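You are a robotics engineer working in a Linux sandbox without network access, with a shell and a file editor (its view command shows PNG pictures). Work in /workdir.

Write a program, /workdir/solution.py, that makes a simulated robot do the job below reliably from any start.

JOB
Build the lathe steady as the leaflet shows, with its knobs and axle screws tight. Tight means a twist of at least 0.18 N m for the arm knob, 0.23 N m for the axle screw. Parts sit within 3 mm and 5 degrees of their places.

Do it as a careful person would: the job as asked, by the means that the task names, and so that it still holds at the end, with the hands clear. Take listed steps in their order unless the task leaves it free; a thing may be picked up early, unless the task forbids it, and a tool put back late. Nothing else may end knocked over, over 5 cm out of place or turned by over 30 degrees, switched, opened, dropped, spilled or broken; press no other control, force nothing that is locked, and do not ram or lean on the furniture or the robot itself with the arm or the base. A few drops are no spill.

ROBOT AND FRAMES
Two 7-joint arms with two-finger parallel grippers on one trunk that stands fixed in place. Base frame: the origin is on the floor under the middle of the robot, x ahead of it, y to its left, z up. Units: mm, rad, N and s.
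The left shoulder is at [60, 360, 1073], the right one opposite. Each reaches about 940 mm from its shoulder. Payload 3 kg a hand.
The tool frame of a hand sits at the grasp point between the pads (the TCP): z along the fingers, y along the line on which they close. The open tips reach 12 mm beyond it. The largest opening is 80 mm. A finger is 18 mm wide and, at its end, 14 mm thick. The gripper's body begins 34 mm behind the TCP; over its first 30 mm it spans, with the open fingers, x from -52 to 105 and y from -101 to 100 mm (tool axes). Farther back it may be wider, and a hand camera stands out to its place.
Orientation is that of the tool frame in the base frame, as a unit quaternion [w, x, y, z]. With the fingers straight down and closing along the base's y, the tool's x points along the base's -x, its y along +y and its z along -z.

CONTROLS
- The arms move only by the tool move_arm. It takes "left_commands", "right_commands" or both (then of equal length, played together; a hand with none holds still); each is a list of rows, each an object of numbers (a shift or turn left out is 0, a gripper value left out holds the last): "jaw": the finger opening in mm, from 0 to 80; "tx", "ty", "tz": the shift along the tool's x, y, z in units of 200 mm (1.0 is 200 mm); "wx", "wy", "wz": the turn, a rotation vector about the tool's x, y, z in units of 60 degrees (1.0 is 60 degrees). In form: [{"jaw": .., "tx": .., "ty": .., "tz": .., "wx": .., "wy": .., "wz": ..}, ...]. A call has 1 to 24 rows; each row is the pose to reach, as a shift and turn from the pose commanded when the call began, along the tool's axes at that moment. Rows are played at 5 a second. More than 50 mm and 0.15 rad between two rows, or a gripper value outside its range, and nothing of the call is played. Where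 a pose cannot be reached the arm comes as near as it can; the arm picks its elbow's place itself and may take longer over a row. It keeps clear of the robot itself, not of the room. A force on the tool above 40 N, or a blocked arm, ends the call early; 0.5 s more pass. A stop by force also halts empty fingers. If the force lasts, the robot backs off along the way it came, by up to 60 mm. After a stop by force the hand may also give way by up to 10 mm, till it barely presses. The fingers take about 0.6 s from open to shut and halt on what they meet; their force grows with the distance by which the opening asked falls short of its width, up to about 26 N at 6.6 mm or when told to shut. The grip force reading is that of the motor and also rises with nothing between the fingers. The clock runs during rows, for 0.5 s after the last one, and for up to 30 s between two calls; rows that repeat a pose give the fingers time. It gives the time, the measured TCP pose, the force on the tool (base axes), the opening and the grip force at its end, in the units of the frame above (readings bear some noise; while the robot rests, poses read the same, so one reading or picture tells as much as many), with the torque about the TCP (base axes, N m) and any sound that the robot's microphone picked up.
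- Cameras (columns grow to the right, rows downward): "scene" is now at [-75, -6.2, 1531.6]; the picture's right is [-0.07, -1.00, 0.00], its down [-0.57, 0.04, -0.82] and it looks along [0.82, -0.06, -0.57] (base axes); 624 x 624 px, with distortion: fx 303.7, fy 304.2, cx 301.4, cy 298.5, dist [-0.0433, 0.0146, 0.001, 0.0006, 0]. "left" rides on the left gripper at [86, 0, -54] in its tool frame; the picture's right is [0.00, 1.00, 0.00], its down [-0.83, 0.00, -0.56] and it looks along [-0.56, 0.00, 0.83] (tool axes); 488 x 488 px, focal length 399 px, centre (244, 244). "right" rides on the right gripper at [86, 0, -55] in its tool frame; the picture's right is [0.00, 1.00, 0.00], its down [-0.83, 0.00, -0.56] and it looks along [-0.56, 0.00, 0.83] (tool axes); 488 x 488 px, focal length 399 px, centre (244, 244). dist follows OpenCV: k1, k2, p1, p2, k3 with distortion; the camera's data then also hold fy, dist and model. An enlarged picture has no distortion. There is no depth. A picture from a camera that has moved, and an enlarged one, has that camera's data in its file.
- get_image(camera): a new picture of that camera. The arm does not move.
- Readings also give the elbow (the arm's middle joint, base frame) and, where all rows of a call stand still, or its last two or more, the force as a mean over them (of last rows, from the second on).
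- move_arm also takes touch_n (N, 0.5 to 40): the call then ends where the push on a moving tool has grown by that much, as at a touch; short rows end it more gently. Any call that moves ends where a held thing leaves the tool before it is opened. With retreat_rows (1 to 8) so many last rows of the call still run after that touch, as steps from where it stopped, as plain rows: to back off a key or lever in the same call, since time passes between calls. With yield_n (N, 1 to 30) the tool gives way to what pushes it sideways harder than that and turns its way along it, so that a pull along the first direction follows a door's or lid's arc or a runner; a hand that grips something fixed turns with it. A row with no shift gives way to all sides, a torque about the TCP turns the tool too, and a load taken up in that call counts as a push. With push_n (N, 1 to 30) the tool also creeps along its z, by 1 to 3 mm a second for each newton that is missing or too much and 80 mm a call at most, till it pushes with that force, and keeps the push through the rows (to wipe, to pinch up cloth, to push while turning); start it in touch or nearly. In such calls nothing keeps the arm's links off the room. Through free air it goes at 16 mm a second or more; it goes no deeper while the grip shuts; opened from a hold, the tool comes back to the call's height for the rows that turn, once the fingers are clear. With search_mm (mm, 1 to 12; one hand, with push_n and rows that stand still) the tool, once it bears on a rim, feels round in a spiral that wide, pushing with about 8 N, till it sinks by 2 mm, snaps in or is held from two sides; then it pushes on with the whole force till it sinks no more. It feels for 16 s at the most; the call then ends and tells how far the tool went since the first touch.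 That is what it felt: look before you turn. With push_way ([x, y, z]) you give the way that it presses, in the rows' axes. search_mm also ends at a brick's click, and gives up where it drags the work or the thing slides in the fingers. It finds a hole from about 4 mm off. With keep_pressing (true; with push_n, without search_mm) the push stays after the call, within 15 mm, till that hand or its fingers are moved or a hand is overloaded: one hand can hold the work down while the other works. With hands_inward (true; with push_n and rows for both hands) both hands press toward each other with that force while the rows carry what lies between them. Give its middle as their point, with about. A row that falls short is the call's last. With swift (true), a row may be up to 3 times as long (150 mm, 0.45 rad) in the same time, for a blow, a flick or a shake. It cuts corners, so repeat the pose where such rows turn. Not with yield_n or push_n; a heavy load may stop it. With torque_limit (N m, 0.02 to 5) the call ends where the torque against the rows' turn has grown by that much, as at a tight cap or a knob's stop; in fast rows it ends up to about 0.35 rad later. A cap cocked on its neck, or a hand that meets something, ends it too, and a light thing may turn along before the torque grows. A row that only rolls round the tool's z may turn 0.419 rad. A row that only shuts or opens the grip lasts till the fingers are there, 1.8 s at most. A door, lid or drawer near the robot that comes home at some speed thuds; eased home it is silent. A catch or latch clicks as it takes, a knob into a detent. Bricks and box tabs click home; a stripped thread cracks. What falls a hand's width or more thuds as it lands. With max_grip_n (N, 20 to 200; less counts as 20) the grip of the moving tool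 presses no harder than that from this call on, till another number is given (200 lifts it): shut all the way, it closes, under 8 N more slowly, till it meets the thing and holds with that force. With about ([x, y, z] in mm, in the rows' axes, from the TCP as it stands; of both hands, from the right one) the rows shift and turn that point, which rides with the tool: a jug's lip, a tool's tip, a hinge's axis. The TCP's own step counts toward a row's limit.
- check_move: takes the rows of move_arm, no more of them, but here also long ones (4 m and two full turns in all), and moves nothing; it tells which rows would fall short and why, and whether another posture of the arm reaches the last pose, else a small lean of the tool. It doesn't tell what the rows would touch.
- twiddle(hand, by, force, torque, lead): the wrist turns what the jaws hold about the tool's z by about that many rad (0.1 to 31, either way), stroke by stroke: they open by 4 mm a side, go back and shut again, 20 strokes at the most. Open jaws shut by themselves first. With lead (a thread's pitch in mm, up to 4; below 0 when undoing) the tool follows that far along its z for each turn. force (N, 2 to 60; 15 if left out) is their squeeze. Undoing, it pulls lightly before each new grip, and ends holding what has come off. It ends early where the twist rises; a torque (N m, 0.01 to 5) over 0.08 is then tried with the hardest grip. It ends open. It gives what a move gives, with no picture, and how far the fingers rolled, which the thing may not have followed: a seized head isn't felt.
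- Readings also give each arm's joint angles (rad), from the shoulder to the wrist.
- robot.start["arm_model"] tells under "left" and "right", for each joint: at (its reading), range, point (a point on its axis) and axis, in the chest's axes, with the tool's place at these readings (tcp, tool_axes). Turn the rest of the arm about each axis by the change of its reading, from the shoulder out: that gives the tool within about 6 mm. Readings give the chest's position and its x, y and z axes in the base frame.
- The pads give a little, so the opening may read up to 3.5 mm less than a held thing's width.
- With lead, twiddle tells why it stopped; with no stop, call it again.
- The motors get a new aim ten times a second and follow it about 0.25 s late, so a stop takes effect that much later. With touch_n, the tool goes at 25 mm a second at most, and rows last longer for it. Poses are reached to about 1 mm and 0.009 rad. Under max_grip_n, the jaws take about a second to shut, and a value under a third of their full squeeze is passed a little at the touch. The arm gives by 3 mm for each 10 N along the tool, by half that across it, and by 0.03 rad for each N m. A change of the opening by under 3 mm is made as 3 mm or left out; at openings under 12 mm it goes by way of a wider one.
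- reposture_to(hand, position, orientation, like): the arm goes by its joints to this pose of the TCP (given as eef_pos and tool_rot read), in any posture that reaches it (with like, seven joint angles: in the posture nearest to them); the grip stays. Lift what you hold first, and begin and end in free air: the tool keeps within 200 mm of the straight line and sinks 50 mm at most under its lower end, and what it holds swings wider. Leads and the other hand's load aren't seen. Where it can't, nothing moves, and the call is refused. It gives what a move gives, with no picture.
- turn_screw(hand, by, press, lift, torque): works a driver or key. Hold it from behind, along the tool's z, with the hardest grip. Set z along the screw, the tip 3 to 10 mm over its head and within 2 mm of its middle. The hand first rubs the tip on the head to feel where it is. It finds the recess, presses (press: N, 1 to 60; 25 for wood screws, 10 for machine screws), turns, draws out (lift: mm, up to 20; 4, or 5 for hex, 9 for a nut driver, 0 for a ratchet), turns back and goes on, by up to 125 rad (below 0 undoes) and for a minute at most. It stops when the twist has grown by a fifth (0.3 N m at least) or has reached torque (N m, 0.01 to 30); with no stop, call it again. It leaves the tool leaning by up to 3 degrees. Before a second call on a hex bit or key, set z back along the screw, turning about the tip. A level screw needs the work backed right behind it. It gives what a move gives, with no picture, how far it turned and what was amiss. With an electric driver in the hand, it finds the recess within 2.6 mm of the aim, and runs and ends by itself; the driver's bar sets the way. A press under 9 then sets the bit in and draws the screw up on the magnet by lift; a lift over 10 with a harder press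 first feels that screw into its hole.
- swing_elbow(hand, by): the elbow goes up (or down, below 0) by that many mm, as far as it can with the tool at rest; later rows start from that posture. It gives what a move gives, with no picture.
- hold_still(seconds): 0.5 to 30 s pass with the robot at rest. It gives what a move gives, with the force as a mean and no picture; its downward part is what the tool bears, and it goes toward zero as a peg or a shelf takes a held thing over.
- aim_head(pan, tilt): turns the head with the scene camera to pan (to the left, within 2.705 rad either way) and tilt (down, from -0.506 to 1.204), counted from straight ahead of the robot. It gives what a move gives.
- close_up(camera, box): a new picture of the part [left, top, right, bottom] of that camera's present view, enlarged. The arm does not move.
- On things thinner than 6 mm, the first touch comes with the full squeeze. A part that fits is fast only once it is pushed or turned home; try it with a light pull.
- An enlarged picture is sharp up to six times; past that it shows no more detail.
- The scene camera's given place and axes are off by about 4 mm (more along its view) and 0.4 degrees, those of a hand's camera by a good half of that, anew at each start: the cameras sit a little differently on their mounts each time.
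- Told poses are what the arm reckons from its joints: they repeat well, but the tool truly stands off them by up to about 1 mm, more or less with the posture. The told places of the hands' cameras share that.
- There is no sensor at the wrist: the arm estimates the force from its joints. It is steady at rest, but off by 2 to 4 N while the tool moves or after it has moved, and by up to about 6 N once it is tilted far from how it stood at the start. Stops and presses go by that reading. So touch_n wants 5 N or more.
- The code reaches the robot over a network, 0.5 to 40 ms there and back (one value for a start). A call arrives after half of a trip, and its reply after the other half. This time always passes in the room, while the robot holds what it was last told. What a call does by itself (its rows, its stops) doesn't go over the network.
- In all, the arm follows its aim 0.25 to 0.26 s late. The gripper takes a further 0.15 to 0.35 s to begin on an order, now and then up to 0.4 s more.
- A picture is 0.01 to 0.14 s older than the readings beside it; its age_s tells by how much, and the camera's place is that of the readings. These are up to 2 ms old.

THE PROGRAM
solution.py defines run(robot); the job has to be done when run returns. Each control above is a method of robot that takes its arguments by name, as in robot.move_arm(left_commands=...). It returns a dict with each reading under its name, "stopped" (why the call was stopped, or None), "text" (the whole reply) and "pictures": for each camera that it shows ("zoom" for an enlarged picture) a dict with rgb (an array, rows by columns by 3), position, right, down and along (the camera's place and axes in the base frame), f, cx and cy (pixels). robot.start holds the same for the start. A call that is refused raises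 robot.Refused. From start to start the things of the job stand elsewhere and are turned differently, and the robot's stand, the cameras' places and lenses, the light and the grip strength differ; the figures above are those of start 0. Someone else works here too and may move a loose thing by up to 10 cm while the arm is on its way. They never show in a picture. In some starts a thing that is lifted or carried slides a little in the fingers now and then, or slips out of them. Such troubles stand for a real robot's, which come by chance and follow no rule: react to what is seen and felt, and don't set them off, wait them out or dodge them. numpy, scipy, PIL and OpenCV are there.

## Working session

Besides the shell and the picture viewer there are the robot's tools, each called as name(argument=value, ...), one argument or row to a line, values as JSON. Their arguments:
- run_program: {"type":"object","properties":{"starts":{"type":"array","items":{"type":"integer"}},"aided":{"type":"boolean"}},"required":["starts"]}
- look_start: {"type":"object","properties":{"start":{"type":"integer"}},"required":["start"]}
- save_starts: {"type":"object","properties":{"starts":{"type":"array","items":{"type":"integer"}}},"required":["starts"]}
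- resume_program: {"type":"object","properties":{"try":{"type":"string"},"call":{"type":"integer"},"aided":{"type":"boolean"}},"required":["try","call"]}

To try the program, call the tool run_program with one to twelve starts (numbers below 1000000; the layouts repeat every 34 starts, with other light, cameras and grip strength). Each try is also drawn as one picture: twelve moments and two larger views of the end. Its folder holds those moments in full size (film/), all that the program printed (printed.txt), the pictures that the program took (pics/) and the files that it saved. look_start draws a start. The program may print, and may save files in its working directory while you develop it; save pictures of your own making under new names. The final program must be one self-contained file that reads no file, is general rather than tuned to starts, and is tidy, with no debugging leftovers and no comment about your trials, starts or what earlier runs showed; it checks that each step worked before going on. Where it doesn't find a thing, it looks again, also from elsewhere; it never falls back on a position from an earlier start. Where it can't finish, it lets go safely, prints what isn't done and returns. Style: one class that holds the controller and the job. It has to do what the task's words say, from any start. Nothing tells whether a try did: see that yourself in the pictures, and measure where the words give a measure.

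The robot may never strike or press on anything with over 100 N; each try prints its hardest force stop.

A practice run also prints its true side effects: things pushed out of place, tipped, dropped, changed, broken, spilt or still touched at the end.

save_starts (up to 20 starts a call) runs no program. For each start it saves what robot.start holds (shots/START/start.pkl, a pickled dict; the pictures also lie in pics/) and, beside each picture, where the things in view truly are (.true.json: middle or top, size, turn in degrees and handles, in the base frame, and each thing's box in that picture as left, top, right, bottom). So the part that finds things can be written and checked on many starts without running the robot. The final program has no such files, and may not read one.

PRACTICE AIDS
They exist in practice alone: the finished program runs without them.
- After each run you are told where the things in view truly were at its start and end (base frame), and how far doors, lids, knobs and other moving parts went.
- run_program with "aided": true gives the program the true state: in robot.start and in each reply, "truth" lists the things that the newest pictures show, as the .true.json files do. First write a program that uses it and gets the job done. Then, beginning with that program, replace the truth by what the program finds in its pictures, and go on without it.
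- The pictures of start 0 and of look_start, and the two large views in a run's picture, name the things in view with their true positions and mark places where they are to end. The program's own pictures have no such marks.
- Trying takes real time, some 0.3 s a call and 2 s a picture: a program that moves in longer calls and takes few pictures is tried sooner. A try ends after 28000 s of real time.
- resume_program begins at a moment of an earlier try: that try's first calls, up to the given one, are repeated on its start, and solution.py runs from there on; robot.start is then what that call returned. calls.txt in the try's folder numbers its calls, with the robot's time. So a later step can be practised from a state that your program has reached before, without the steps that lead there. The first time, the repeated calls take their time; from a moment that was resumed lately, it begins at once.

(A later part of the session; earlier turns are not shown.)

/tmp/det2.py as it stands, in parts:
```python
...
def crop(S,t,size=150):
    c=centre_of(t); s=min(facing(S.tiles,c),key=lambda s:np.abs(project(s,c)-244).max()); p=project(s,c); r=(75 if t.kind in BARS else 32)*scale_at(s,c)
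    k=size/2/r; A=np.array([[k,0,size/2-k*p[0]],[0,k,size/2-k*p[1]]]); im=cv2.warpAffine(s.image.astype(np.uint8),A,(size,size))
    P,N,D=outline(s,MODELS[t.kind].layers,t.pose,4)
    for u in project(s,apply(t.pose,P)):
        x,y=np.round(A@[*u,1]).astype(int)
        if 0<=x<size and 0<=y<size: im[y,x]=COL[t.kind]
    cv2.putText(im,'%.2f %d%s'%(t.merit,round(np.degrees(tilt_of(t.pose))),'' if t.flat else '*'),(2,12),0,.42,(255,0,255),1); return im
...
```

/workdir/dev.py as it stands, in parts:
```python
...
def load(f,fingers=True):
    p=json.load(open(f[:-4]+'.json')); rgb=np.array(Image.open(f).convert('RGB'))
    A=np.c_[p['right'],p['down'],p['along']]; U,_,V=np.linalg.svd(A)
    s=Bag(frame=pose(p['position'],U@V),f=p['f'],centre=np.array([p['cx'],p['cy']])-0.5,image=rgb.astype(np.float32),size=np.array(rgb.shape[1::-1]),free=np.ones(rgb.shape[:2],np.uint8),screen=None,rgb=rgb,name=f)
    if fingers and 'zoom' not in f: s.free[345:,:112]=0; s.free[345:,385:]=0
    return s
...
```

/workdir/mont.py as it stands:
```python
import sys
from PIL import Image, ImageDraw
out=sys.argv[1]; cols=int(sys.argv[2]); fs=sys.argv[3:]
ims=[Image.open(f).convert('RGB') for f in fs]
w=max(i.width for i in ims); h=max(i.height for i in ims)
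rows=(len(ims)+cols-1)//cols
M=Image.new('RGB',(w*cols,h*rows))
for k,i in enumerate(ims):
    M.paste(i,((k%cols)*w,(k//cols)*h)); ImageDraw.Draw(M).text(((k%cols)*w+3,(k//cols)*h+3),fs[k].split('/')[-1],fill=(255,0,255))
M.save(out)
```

View /workdir/pics/m.png

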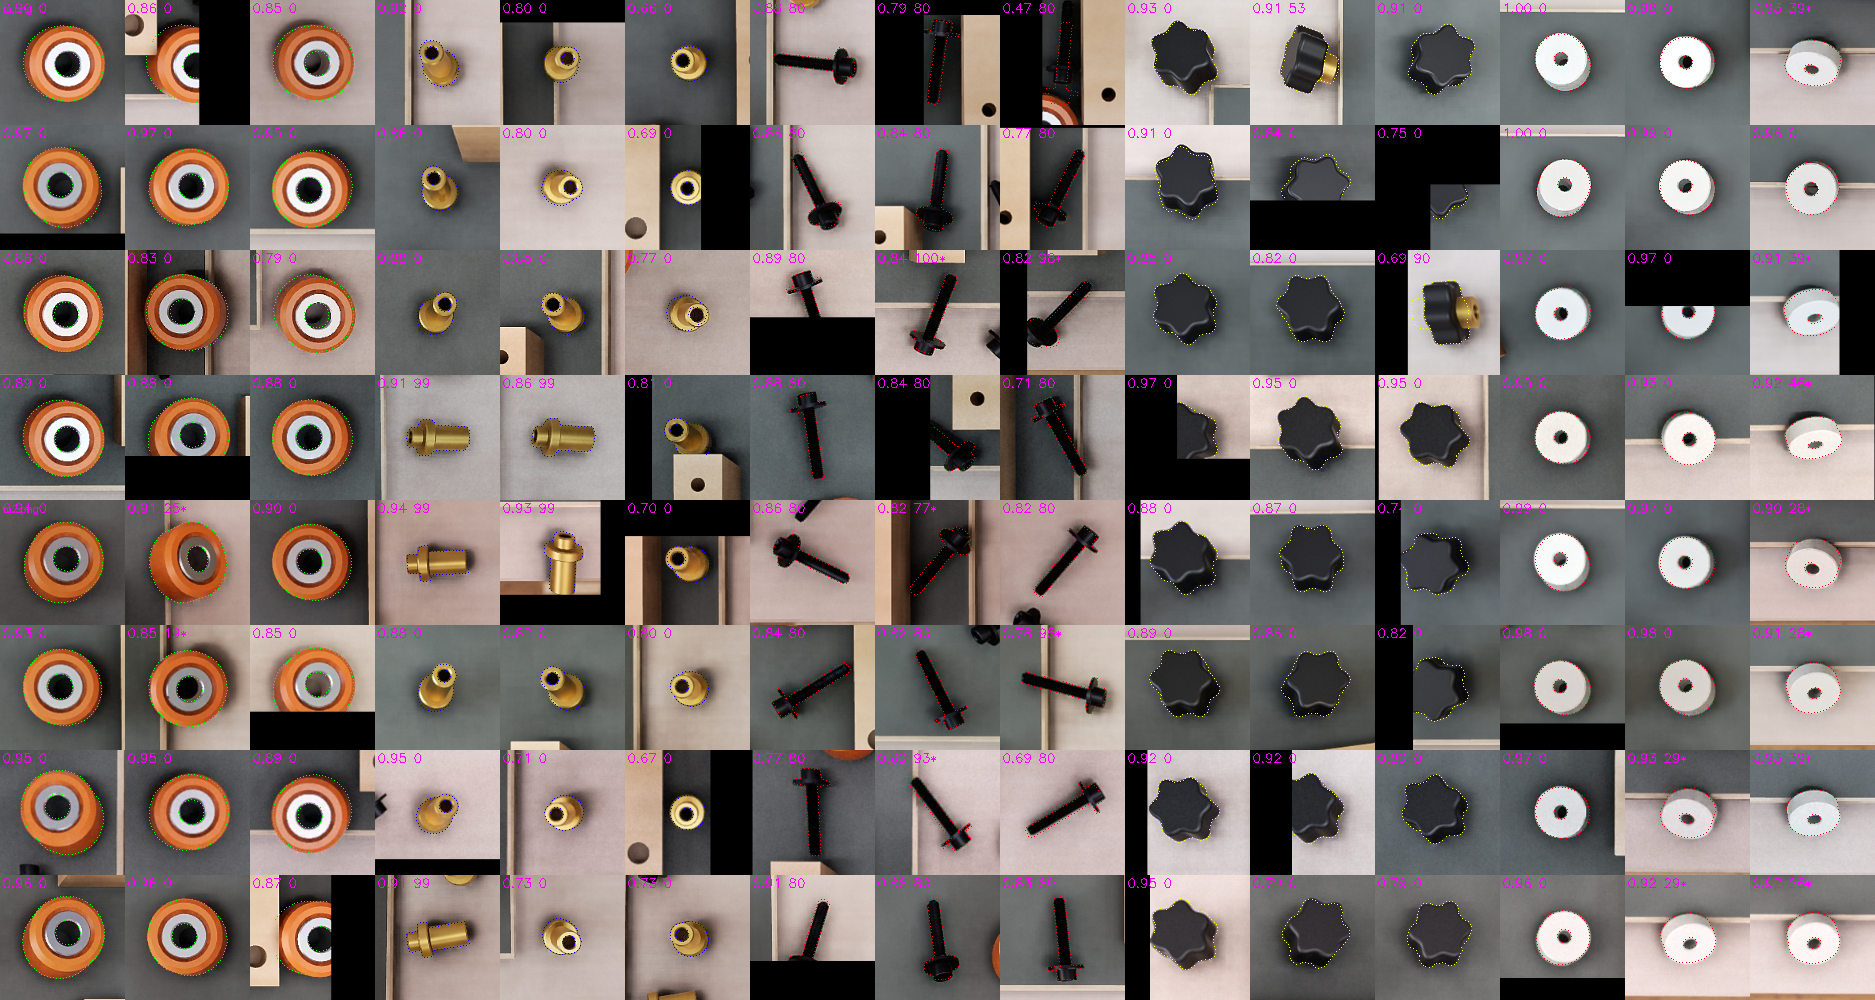

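```bash
cd /workdir && cat xb.py exp.py; ls runs | tail -22; for r in 019 021; do echo == $r; tail -n 25 runs/${r}_start0/printed.txt | cut -c1-420; done
```

```text
LOG=open('log.txt','w')
np.set_printoptions(precision=2,suppress=True,linewidth=200)
def log(*a): print(*a,file=LOG,flush=True)
CAMS={'left': np.array([-1.51, -0.08, -1.71,  1.97, -0.72,  6.74]), 'right': np.array([-1.35, -3.6 ,  2.42, -6.03,  1.82,  1.2 ])}
def desc(F):
    return 'p%s ax%s yaw%.1f'%(F[:3,3],F[:3,2].round(3),np.degrees(bearing(F[:3,0])))
class X:
    def __init__(s,robot): s.robot=robot; s.r=robot.start; s.n=0; s.cover=[]
    def call(s,name,**k):
        r=getattr(s.robot,name)(**k); s.n+=1
        if 'left_eef_pos' in r: s.r=r
        s.last=r
        return r
    def tool(s,h):
        w,x,y,z=s.r[h+'_tool_rot']; return pose(s.r[h+'_eef_pos'],Rotation.from_quat([x,y,z,w]).as_matrix())
    def show(s,h,tag=''):
        r=s.r; log(s.n,tag,'t',r['t'],desc(s.tool(h)),'F',r[h+'_wrist_force'],'T',r[h+'_ft_torque'],'w',r[h+'_gripper_width'],r[h+'_grasp_force'],r['stopped'] or '',[l for l in r['text'].split('\n') if not l.startswith(('stops so','stopped in','t:','left_','right_','chest','head')) and 'joints allow' not in l and 'truth' not in l] or '')
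    def rows(s,h,T,jaw=None,step=45,hold=0):
        A=s.tool(h); D=inverse(A)@T; w=turn_vector(D[:3,:3]); dp=D[:3,3]
        n=int(max(1,np.ceil(np.linalg.norm(dp)/step),np.ceil(np.linalg.norm(w)/0.14)))
        rows=[]
        for i in list(range(1,n+1))+[n]*hold:
            row=dict(zip(('tx','ty','tz','wx','wy','wz'),map(float,np.r_[dp/200,w/(np.pi/3)]*i/n)))
            if jaw is not None: row['jaw']=float(jaw)
            rows.append(row)
        return rows
    def move(s,h,T=None,jaw=None,step=45,hold=0,d=None,**k):
        if T is None: T=s.tool(h)
        if d is not None: T=shifted(T,np.array(d,float))
        while True:
            rows=s.rows(h,T,jaw,step,hold); r=s.call('move_arm',**{h+'_commands':rows[:24]},**k)
            if len(rows)<=24 or r['stopped']: return r
    def exact(s,h,T,tol=0.3):
        up=s.tool(h)[:3,3]-T[:3,3]
        for i in (0.5,0):
            s.move(h,T,d=unit(up)*min(np.linalg.norm(up),10)*i); D=inverse(s.tool(h))@T
        log('  exact',i,D[:3,3],np.degrees(turn_vector(D[:3,:3])))
    def jaw(s,h,j,**k): return s.call('move_arm',**{h+'_commands':[{'jaw':float(j)}]*2},**k)
    def shot(s,h,box=None):
        r=s.call('close_up',camera=h,box=box) if box else s.call('get_image',camera=h)
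        p=r['pictures']['zoom' if box else h]; rgb=np.asarray(p['rgb']); U,_,V=np.linalg.svd(np.c_[p['right'],p['down'],p['along']]); c=CAMS[h]
        t=Bag(frame=pose(p['position'],U@V)@pose(c[:3],turn(c[3:]/1000)),f=p['f'],centre=np.array([p['cx'],p['cy']])-0.5,image=rgb.astype(np.float32),size=np.array(rgb.shape[1::-1]),free=np.ones(rgb.shape[:2],np.uint8))
        w=s.r[h+'_gripper_width']/2; T=s.tool(h)
        for sg in (1,-1): paint(t.free,project(t,apply(T,block(20,16,-34,13,(0,sg*(w+7))).cloud)),0)
        return t
    def fit(s,shot,kind,F,doubt,reach=3,cover=(),save=True):
        m=MODELS[kind]; r=fit([shot],m.layers,F,doubt,reach,cover,m.middle); log('  fit',kind,desc(r.pose),'match %.2f'%r.match,r.seen)
        im=shot.image.astype(np.uint8); P,_,_=outline(shot,m.layers,r.pose,cover,3)
        for u in project(shot,apply(r.pose,P)): im[int(u[1]+.5),int(u[0]+.5)]=(255,0,255)
        cv2.imwrite('f%03d_%s.png'%(s.n,kind),im[...,::-1])
        return r.pose
    def pick(s,h,kind,F,yaw,zg,opening,off=(0,0),grip=None,lift=60):
        """look, then vertical grasp; zg = TCP height in part frame"""
        T=tool_pose(apply(F,[*off,zg]),yaw)
        s.move(h,shifted(s.tool(h),UP*max(0,880-s.tool(h)[2,3])))
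        s.move(h,shifted(T,UP*(880-T[2,3])),jaw=opening); s.move(h,T,d=[0,0,60]); sh=s.shot(h)
        F=s.fit(sh,kind,F,[4,4,0.7,0,0,.1 if kind in('arm','foot','knob') else 0],6)
        if kind in('arm','foot'): yaw=yaw+wrap(bearing(F[:3,0])-yaw,np.pi)
        if kind=='knob': yaw=yaw+wrap(bearing(F[:3,0])-yaw,np.pi/3)
        T=tool_pose(apply(F,[*off,zg]),yaw); s.move(h,T,d=[0,0,10]); s.exact(h,T,0.5); s.jaw(h,0,**(grip or {})); s.show(h,'grip')
        G=inverse(s.tool(h))@F; G[1,3]=0; s.move(h,d=[0,0,lift]); log('  predicted',desc(G))
        G=inverse(s.tool(h))@s.fit(s.shot(h),kind,s.tool(h)@G,[1,1,1,.03,.03,.03],2); log('  in hand  ',desc(G)); return G
    def put(s,h,kind,G,seat,z0,touch=8,over=3):
        T=s.ring@seat@inverse(G); s.move(h,shifted(s.tool(h),UP*(890-s.tool(h)[2,3]))); s.move(h,shifted(T,UP*(890-T[2,3]))); s.move(h,T,d=[0,0,z0+25])
        s.ring=s.fit(s.shot(h),'ring',s.ring,[3,3,1,0,0,.03],4,[placed(s.tool(h)@G,b) for b in MODELS[kind].solids]+s.cover)
        T=s.ring@seat@inverse(G); s.move(h,T,d=[0,0,z0+12]); s.exact(h,shifted(T,UP*(z0+2))); s.show(h,'above'); s.shot(h)
        s.move(h,T,d=[0,0,-over],step=3,touch_n=touch); s.show(h,'down'); log('  short by',s.tool(h)[:3,3]-T[:3,3]); s.shot(h); return T
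    def around(s,h,G,seat,yaw):
        """seat turned about its z so that the tool has this yaw"""
        T=s.ring@seat@inverse(G); return seat@level_pose([0,0,0],wrap(yaw-bearing(-T[:3,0])))
    def path(s,h,Ts,jaw=None,**k):
        while Ts:
            A=inverse(s.tool(h)); rows=[]
            for T in Ts[:24]:
                D=A@T; rows.append(dict(zip(('tx','ty','tz','wx','wy','wz'),map(float,np.r_[D[:3,3]/200,turn_vector(D[:3,:3])/(np.pi/3)]))))
            s.call('move_arm',**{h+'_commands':rows},**k); Ts=Ts[24:]
    def glide(s,h,p,yaw0,yaw1,lean0=(0,0),lean1=(0,0),**k):
        p0=s.tool(h)[:3,3]; p=np.array(p,float); l0=heading(deg(lean0[1]))*deg(lean0[0]); l1=heading(deg(lean1[1]))*deg(lean1[0])
        n=int(np.ceil(max(np.linalg.norm(p-p0)/45,(abs(deg(yaw1-yaw0))+np.linalg.norm(l1-l0))/0.135)))
        s.path(h,[tool_pose(p0+(p-p0)*t,deg(yaw0+(yaw1-yaw0)*t),np.linalg.norm(l0+(l1-l0)*t),bearing(l0+(l1-l0)*t)) for t in np.arange(1,n+1)/n],**k)
    def zoom(s,h,P,half):
        c=apply(inverse(s.tool(h)),P)-[86,0,-54]; u=244+399*np.array([c[1],-.8274*c[0]-.5616*c[2]])/(-.5616*c[0]+.8274*c[2]); u=np.clip(u,half,488-half)
        return s.shot(h,[int(u[0]-half),int(u[1]-half),int(u[0]+half),int(u[1]+half)])
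def run(robot):
    s=X(robot); h='left'
    def allow(): return s.r["left joints allow a turn about the tool's z of"]
    def roll(a,dz=0,step=0.4,jaw=None,**k):
        n=int(np.ceil(abs(a)/step)); rows=[dict(wz=a*i/n/(np.pi/3),tz=dz*i/n/200) for i in range(1,n+1)]
        return s.call('move_arm',left_commands=rows,**k)
    def regrip():
        back=np.floor((-allow()[1]-0.1)/(np.pi/3))*np.pi/3
        s.jaw(h,42)
        if back>0: roll(-back)
        s.jaw(h,0); s.show(h,'grip')
    def state(): return [(t['name'][-4:],t['yaw'],t['centre']) for t in s.call('close_up',camera=h,box=[0,0,488,488]).get('truth',[]) if t['name'] in('steady ring','arm knob','slotted arm') and t['centre'][1]<60]
    s.move(h,hold=1)
    for i in range(4):
        regrip()
        fw=min(np.floor((allow()[0]-0.1)/(np.pi/3))*np.pi/3,4.19)
        r=roll(fw,fw/(2*np.pi),step=0.18,torque_limit=0.17); s.show(h,'roll %.1f %s'%(fw,allow())); log(state())
        if r['stopped']: break
    if allow()[0]<1.6: regrip()
    for i in range(26):
        if allow()[0]<0.1: break
        roll(0.05); log(i,'yaw %.1f'%np.degrees(bearing(s.tool(h)[:3,0])),s.tool(h)[:3,3],s.r['left_ft_torque'][2],s.r['left_wrist_force'],s.r['left_gripper_width'],[l for l in s.r['text'].split('\n') if 'sound' in l or 'crack' in l],state() if i%3==0 else '')
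008_start9
009_start0
010_start0
011_start0
012_start0
013_start0
014_start0
015_start0
016_start0
017_start0
018_start0
019_start0
020_start0
021_start0
022_start11
022_start12
022_start13
022_start14
022_start15
022_start16
022_start17
022_start4
== 019
== 021
```

```bash
cd /workdir && ls runs/018_start0 runs/018_start0/pics | head -60; cut -c1-200 runs/018_start0/calls.txt | tail -32; python3 - <<'EOF'
import pickle
d=pickle.load(open('/workdir/shots/0/start.pkl','rb'))
print([k for k in d])
EOF
```

```text
runs/018_start0:
calls.txt
f006_wheel.png
f007_screw.png
f022_screw.png
f031_key.png
film
film.png
log.txt
pics
printed.txt
solution.py

runs/018_start0/pics:
154_zoom.json
154_zoom.png
161_right.json
161_right.png
162_zoom.json
162_zoom.png
173_right.json
173_right.png
175_right.json
175_right.png
178_right.json
178_right.png
188_right.json
188_right.png
190_right.json
190_right.png
134 184.5 s move_arm
135 190.0 s move_arm
136 194.2 s move_arm
137 196.2 s move_arm
138 196.2 s get_image
139 196.3 s close_up
140 197.0 s move_arm
141 198.5 s move_arm
142 199.9 s move_arm
143 201.5 s move_arm
144 202.3 s move_arm
145 203.0 s move_arm
146 205.1 s move_arm
147 206.4 s move_arm
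148 207.5 s move_arm
149 207.6 s get_image
150 208.7 s move_arm
151 208.7 s get_image
152 214.0 s move_arm
153 215.9 s move_arm
154 215.9 s get_image
155 218.1 s move_arm
156 219.4 s move_arm
157 220.5 s move_arm
158 221.2 s move_arm
159 221.9 s move_arm
160 223.2 s move_arm
161 225.1 s move_arm
162 226.3 s move_arm
163 226.3 s get_image
164 228.4 s move_arm
165 228.4 s get_image
['stopped', 'text', 't', 'left_eef_pos', 'left_tool_rot', 'left_wrist_force', 'left_ft_torque', 'left_gripper_width', 'left_grasp_force', 'left_joint angles', 'left_elbow', 'right_eef_pos', 'right_tool_rot', 'right_wrist_force', 'right_ft_torque', 'right_gripper_width', 'right_grasp_force', 'right_joint angles', 'right_elbow', 'chest position', 'chest axes', 'head pan, tilt', 'pictures', 'arm_model']
```

```bash
cd /workdir && for r in 018 019; do echo == $r; sed -n '/^def run/,$p' runs/${r}_start0/solution.py | cut -c1-260; cut -c1-330 runs/${r}_start0/log.txt; done; echo; cut -c1-250 runs/021_start0/log.txt | head -24
```

```text
== 018
def run(robot):
    s=X(robot); h='right'
    G=pose([-12.08,0,22.09],turn(swing(UP,[0.79,0,-0.61])))
    axle=level_pose([717.1,-41.15,770.7]); top=apply(axle,[0,0,30])
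    s.move(h,d=[0,0,60]); s.move(h,tool_pose([700,-400,930],deg(-100)))
    s.path(h,[tool_pose([700,-400+300*i/42,930],deg(-100+310*i/42)) for i in range(1,43)])
    th=angle_between(G[:3,2],-UP)
    T=tool_pose([0,0,0],deg(210),th,deg(30)); T[:3,3]=top-T[:3,:3]@G[:3,3]
    s.move(h,T,d=[-20,-12,40]); sh=s.shot(h)
    ax=s.fit(sh,'wheel',axle@level_pose([0,0,11]),[2,2,.5,0,0,0],3,[placed(s.tool(h)@G,b) for b in MODELS['screw'].solids])
    F=s.fit(s.shot(h,[164,310,322,468]),'screw',s.tool(h)@G,[1.5,1.5,1.5,0,0,0],3.5); G2=inverse(s.tool(h))@F; log(desc(G),desc(G2)); G2[1,3]=0
    T[:3,3]=[*ax[:2,3],top[2]]-T[:3,:3]@G2[:3,3]
    s.move(h,T,d=[0,0,14])
    for off in (0,2,-2,4,-4):
        U=shifted(T,heading(deg(30))*off)
        s.move(h,U,d=[0,0,7]); s.move(h,U,d=[0,0,3]); s.move(h,U,d=[0,0,-8],step=1.5,touch_n=6); s.show(h,'down'); log('  at',s.tool(h)[:3,3]-U[:3,3])
        if s.tool(h)[2,3]<U[2,3]-4: break
    else: return
    s.jaw(h,22); s.move(h,hold=2); s.shot(h); s.move(h,d=[-20,-10,60]); s.shot(h)
    s.glide(h,[700,-60,900],210,30,(np.degrees(th),30))
    scr=s.fit(s.shot(h),'screw',level_pose([*ax[:2,3],top[2]-31]),[1,1,4,0,0,0],5,[placed(ax,b) for b in MODELS['wheel'].solids[:0]])
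    s.glide(h,[800,-342,950],30,90,jaw=45); s.jaw(h,45)
    key=level_pose([861.23,-341.17,765.13],np.pi/2)
    T=tool_pose(apply(key,[0,0,92]),np.pi/2)
    s.move(h,T,d=[0,0,30]); s.exact(h,T); s.jaw(h,0,max_grip_n=200); s.show(h,'grip')
    K=inverse(s.tool(h))@key; K[1,3]=0
    s.move(h,d=[0,0,60],step=10); s.move(h,d=[-60,60,30])
    K=inverse(s.tool(h))@s.fit(s.shot(h),'key',s.tool(h)@K,[1,1,1,.02,.02,.02],3); log(desc(K))
    s.glide(h,[*ax[:2,3],top[2]+12+92+25],90,30); s.shot(h)
  fit wheel p[718.75 -39.22 782.37] ax[-0. -0.  1.] yaw-0.0 match 0.75 106
  fit screw p[696.84 -51.95 838.8 ] ax[ 0. -0.  1.] yaw-149.7 match 0.92 28
p[-12.08   0.    22.09] ax[ 0.79  0.   -0.61] yaw180.0 p[-12.36  -0.86  23.54] ax[ 0.79 -0.   -0.61] yaw180.0
11 down t 201.5 p[709.2 -44.6 826.5] ax[ 0.69  0.4  -0.61] yaw29.6 F [-2.7, 1.2, 3.2] T [-0.09, -0.1, 0.02] w 3.8 26.3 stopped in row 5 (right hand): the force on the tool changed by as much as was asked; the commanded pose now lies on the row's line, as far along as the tool got 
  at [0.05 0.16 1.63]
14 down t 205.1 p[710.8 -43.3 816.4] ax[ 0.69  0.4  -0.61] yaw29.6 F [-0.6, 0.7, 0.0] T [-0.09, -0.11, 0.05] w 3.8 26.2  
  at [-0.09  0.46 -8.47]
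  fit screw p[718.47 -40.43 767.31] ax[-0. -0.  1.] yaw-0.0 match 0.58 51
  exact 0 [-0.33  0.17  0.57] [-0.24 -0.08  0.  ]
28 grip t 223.2 p[ 861.8 -341.6  857.3] ax[ 0.01 -0.   -1.  ] yaw-90.0 F [0.0, 0.2, -0.1] T [-0.11, -0.32, 0.26] w 20.0 25.9  
  fit key p[ 800.86 -280.02  854.94] ax[ 0.   -0.03  1.  ] yaw90.3 match 0.37 117
p[-1.28  0.6  92.35] ax[ 0.03 -0.   -1.  ] yaw179.7
== 019
def run(robot):
    s=X(robot); h='right'
    s.move(h,d=[0,0,-7]); s.show(h,'over')
    for i in range(3):
        r=s.call('turn_screw',hand=h,by=60,press=10,lift=5,torque=0.3); s.show(h,'turn'); log({k:v for k,v in r.items() if not k.startswith(('left','right','chest','head','text','truth','pictures'))}); s.shot(h)
        if r['stopped']: break
    s.move(h,d=[0,0,30]); s.shot(h)
1 over t 229.7 p[717.9 -40.6 919. ] ax[-0. -0. -1.] yaw-149.4 F [-1.0, -1.7, -0.5] T [0.31, -0.2, 0.22] w 19.7 25.9  
2 turn t 284.4 p[721.5 -43.6 917.3] ax[ 0.01  0.02 -1.  ] yaw109.3 F [-1.8, 0.3, -1.8] T [0.08, -0.21, 0.17] w 19.7 25.7  ['turned: 4.904']
{'stopped': None, 't': 284.4, 'turned': 4.904}
4 turn t 340.3 p[722.9 -44.3 910.4] ax[-0.01  0.01 -1.  ] yaw103.4 F [-1.2, 0.9, -1.4] T [-0.19, -0.3, 0.25] w 19.7 25.9  ['turned: 15.08']
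{'stopped': None, 't': 340.3, 'turned': 15.08}
6 turn t 384.5 p[724.8 -44.2 905. ] ax[-0.   -0.01 -1.  ] yaw-106.3 F [0.4, 1.9, -1.1] T [-0.01, 0.03, 0.23] w 19.7 26.0 the twist has grown ['turned: 3.526', 'stopped: the twist has grown']
{'stopped': 'the twist has grown', 't': 384.5, 'turned': 3.526}

4 grip t 172.5 p[663.7  -6.2 807.7] ax[-0.  0. -1.] yaw-125.4 F [0.4, -0.8, 0.3] T [0.02, -0.02, 0.04] w 27.0 26.3  
5 roll 4.2 [1.396, -5.061] t 179.4 p[663.3  -6.6 806.8] ax[ 0.  0. -1.] yaw-5.3 F [-0.6, 0.1, 0.3] T [-0.13, -0.05, 0.05] w 27.0 26.4  
[('ring', -92.0, [753.0, -49.0, 772.0]), (' arm', 148.0, [680.0, -16.0, 773.0]), ('knob', -65.0, [664.0, -6.0, 800.0])]
9 grip t 185.2 p[663.6  -6.5 806.6] ax[-0.  0. -1.] yaw-125.4 F [0.6, 0.4, 0.2] T [-0.12, 0.1, 0.08] w 27.0 26.2  
10 roll 4.2 [1.396, -5.061] t 190.9 p[663.4  -6.8 806. ] ax[ 0.  0. -1.] yaw-5.7 F [0.8, -1.6, -1.2] T [-0.03, 0.01, -0.04] w 27.0 26.4  
[('ring', -92.0, [752.0, -49.0, 772.0]), (' arm', 148.0, [680.0, -16.0, 773.0]), ('knob', 54.0, [664.0, -6.0, 799.0])]
14 grip t 196.5 p[663.2  -6.9 806. ] ax[-0.01 -0.   -1.  ] yaw-125.5 F [0.4, -0.6, -0.8] T [-0.1, 0.16, 0.07] w 27.3 25.9  
15 roll 4.2 [3.84, -2.618] t 199.3 p[662.9  -6.6 806. ] ax[-0.  0. -1.] yaw134.2 F [0.6, 0.7, -0.6] T [0.06, 0.15, 0.03] w 27.0 25.6 stopped in row 12 (left hand): the torque grew by the amount asked; the commanded pose is now the measured one 
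[('ring', -92.0, [752.0, -49.0, 772.0]), (' arm', 148.0, [680.0, -16.0, 773.0]), ('knob', -46.0, [663.0, -6.0, 799.0])]
0 yaw 131.8 [662.8  -6.4 806. ] 0.23 [0.4, -0.3, 0.6] 27.0 [] [('ring', -92.0, [752.0, -49.0, 772.0]), (' arm', 148.0, [679.0, -16.0, 773.0]), ('knob', -48.0, [663.0, -6.0, 799.0])]
1 yaw 129.1 [662.7  -5.9 805.7] 0.24 [-1.4, 1.5, 1.5] 27.0 [] 
2 yaw 126.0 [663.1  -6.2 805.9] 0.28 [-2.9, 4.3, 0.9] 27.3 [] 
3 yaw 123.5 [663.   -6.2 805.9] 0.16 [-3.9, 2.8, 3.0] 27.3 [] [('ring', -93.0, [751.0, -50.0, 772.0]), (' arm', 148.0, [680.0, -16.0, 773.0]), ('knob', -56.0, [664.0, -6.0, 799.0])]
4 yaw 120.5 [663.   -6.2 805.9] 0.34 [-0.3, 2.2, -1.1] 27.3 [] 
5 yaw 117.7 [663.   -6.2 805.9] 0.38 [1.9, 0.9, 0.2] 27.3 [] 
6 yaw 114.9 [662.8  -6.1 805.9] 0.31 [-1.4, 4.1, 1.5] 27.3 [] [('ring', -94.0, [751.0, -51.0, 772.0]), (' arm', 147.0, [679.0, -16.0, 773.0]), ('knob', -65.0, [663.0, -6.0, 799.0])]
7 yaw 111.8 [662.9  -6.4 805.9] 0.37 [-0.5, 3.6, -0.6] 27.3 [] 
8 yaw 109.2 [662.8  -6.1 805.9] 0.28 [2.4, -0.4, 0.4] 27.3 [] 
9 yaw 106.5 [662.8  -6.4 805.9] 0.53 [1.2, 3.6, -0.2] 27.3 [] [('ring', -96.0, [749.0, -55.0, 772.0]), (' arm', 145.0, [679.0, -17.0, 773.0]), ('knob', -73.0, [663.0, -6.0, 799.0])]
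10 yaw 103.5 [662.9  -6.  805.9] 0.41 [-0.2, 2.6, 0.7] 27.3 [] 
11 yaw 100.5 [663.2  -6.1 805.9] 0.36 [0.8, 2.7, -0.1] 27.3 [] 
12 yaw 97.9 [663.   -6.2 805.9] 0.55 [-1.0, 3.3, 0.9] 27.3 [] [('ring', -99.0, [746.0, -59.0, 772.0]), (' arm', 142.0, [678.0, -18.0, 773.0]), ('knob', -81.0, [663.0, -6.0, 799.0])]
13 yaw 94.9 [663.   -6.  805.9] 0.26 [0.8, 1.7, -0.3] 27.3 [] 
14 yaw 92.1 [663.5  -6.1 805.9] 0.14 [1.0, 0.0, -0.7] 27.3 [] 
```

```bash
cd /workdir && ls runs/010_start0/pics | tr '\n' ' '; ls runs/022_start17/film | head -20; python3 mont.py pics/m.png 3 shots/17/pics/000_scene.png shots/4/pics/000_scene.png runs/010_start0/pics/031_*.png runs/022_start17/film/$(ls runs/022_start17/film | tail -1) runs/018_start0/pics/178_right.png runs/018_start0/pics/190_right.png
```

```text
000_left.json 000_left.png 000_right.json 000_right.png 000_scene.json 000_scene.png 004_right.json 004_right.png 007_right.json 007_right.png 011_right.json 011_right.png 013_right.json 013_right.png 015_right.json 015_right.png 019_right.json 019_right.png 021_right.json 021_right.png 024_right.json 024_right.png 027_left.json 027_left.png 030_zoom.json 030_zoom.png 032_zoom.json 032_zoom.png 033_left.json 033_left.png 045_right.json 045_right.png 00_0s.png
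01_8s.png
02_15s.png
03_29s.png
04_34s.png
05_42s.png
06_48s.png
07_54s.png
08_61s.png
09_73s.png
10_80s.png
11_83s.pngTraceback (most recent call last):
  File "/workdir/mont.py", line 4, in <module>
    ims=[Image.open(f).convert('RGB') for f in fs]
         ~~~~~~~~~~^^^
    fp = builtins.open(filename, "rb")
FileNotFoundError: [Errno 2] No such file or directory: 'runs/010_start0/pics/031_*.png'
```

View /workdir/pics/m.png

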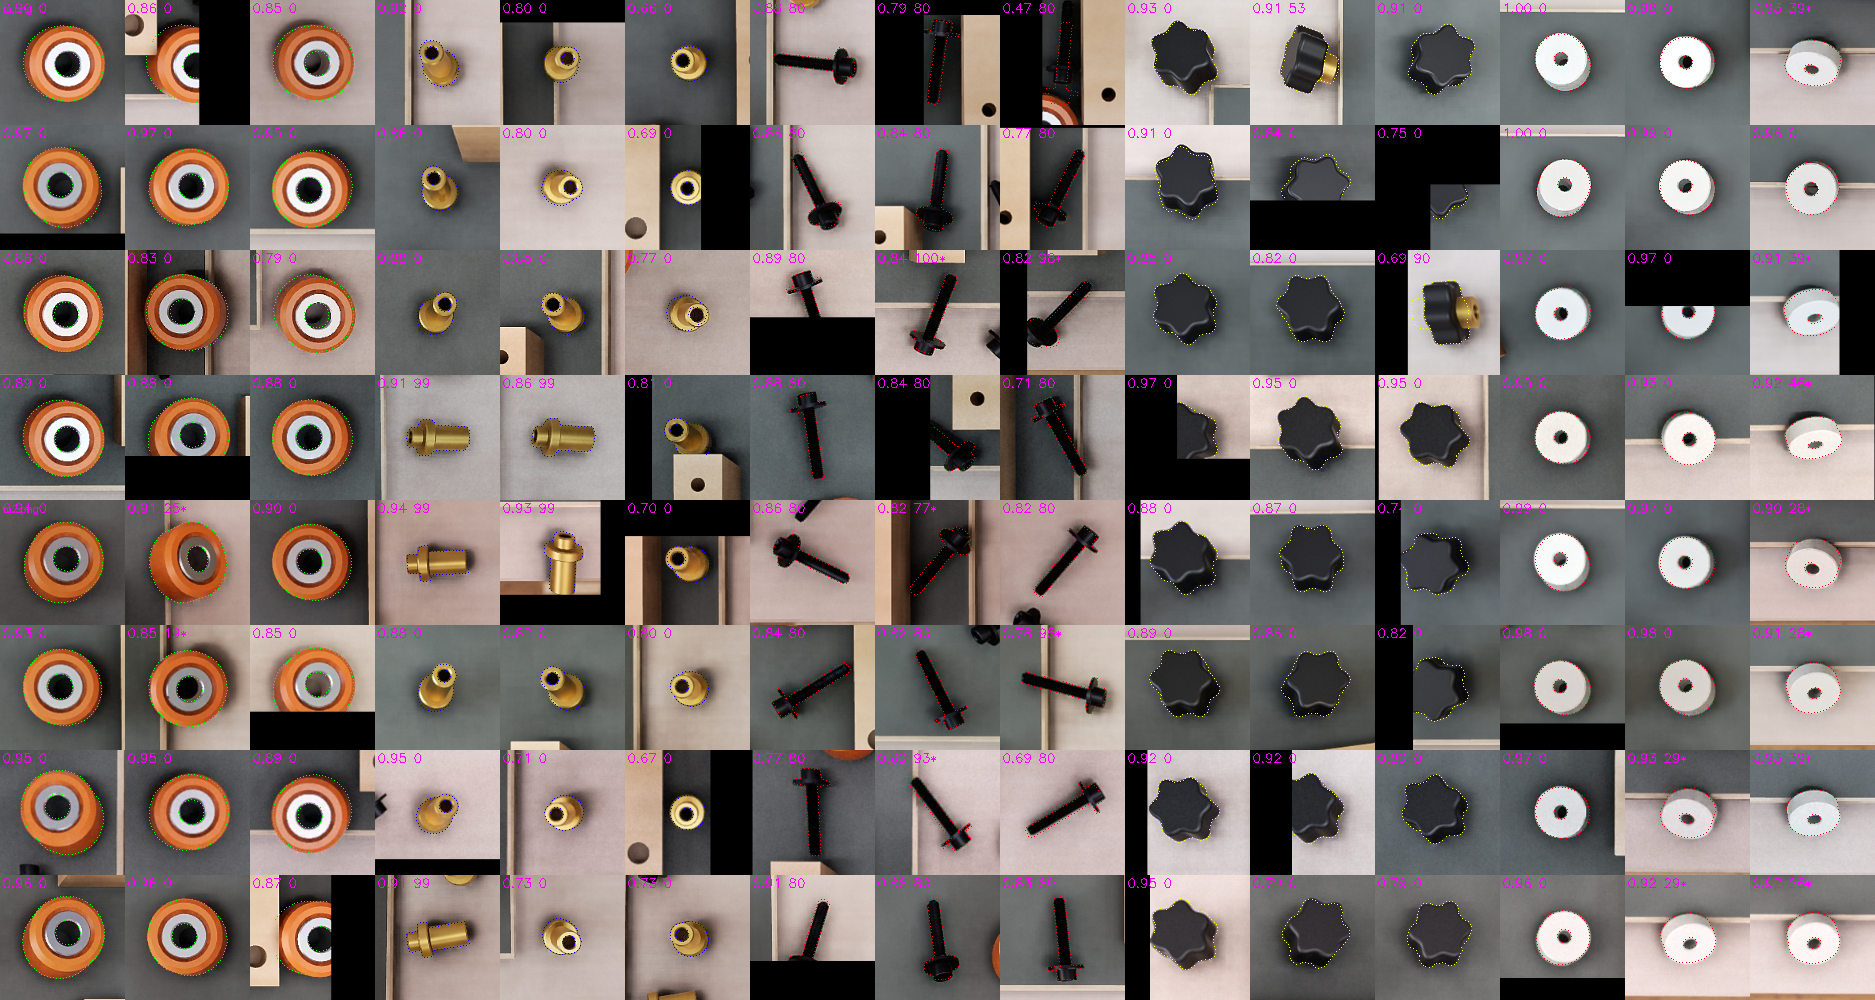

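```bash
cd /workdir && python3 - <<'EOF'
from PIL import Image
fs=['shots/17/pics/000_scene.png','shots/4/pics/000_scene.png','shots/13/pics/000_scene.png']
ims=[Image.open(f).convert('RGB').crop((130,215,520,400)).resize((780,370),Image.BICUBIC) for f in fs]+[Image.open('runs/022_start17/film/11_83s.png').convert('RGB')]
ims[3].thumbnail((780,370))
M=Image.new('RGB',(1560,740))
for i,im in enumerate(ims): M.paste(im,(i%2*780,i//2*370))
M.save('pics/m.png')
EOF
```

```text
(no output)
```

View /workdir/pics/m.png

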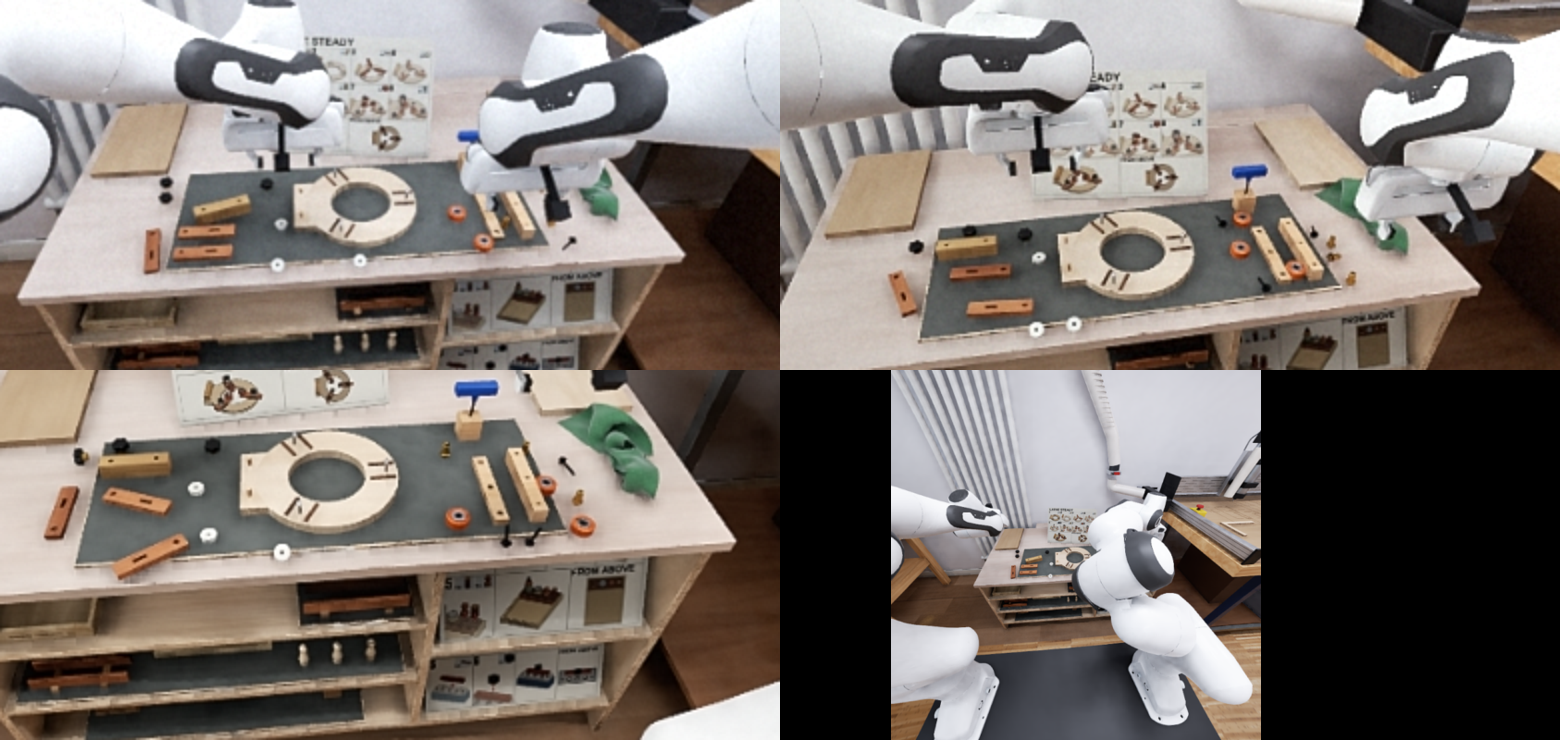

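```bash
cd /workdir && python3 mont.py pics/m.png 3 runs/010_start0/pics/033_left.png runs/010_start0/pics/030_zoom.png runs/010_start0/pics/032_zoom.png; for f in 033_left 030_zoom 032_zoom; do python3 -c "
import json;d=json.load(open('runs/010_start0/pics/$f.json'));print({k:d[k] for k in ('position','along','right','f','cx','cy')})"; done
```

```text
{'position': [725.0, 31.2, 946.9], 'along': [0.8915, -0.0942, -0.4433], 'right': [0.1465, 0.9855, 0.0853], 'f': 398.6, 'cx': 244.0, 'cy': 244.0}
{'position': [645.7, 106.2, 898.6], 'along': [0.6429, -0.2439, -0.726], 'right': [0.4176, 0.9063, 0.0654], 'f': 748.1, 'cx': 244.0, 'cy': 244.0}
{'position': [725.0, 31.2, 946.9], 'along': [0.8915, -0.0942, -0.4433], 'right': [0.1465, 0.9855, 0.0853], 'f': 884.1, 'cx': 244.0, 'cy': 244.0}
```

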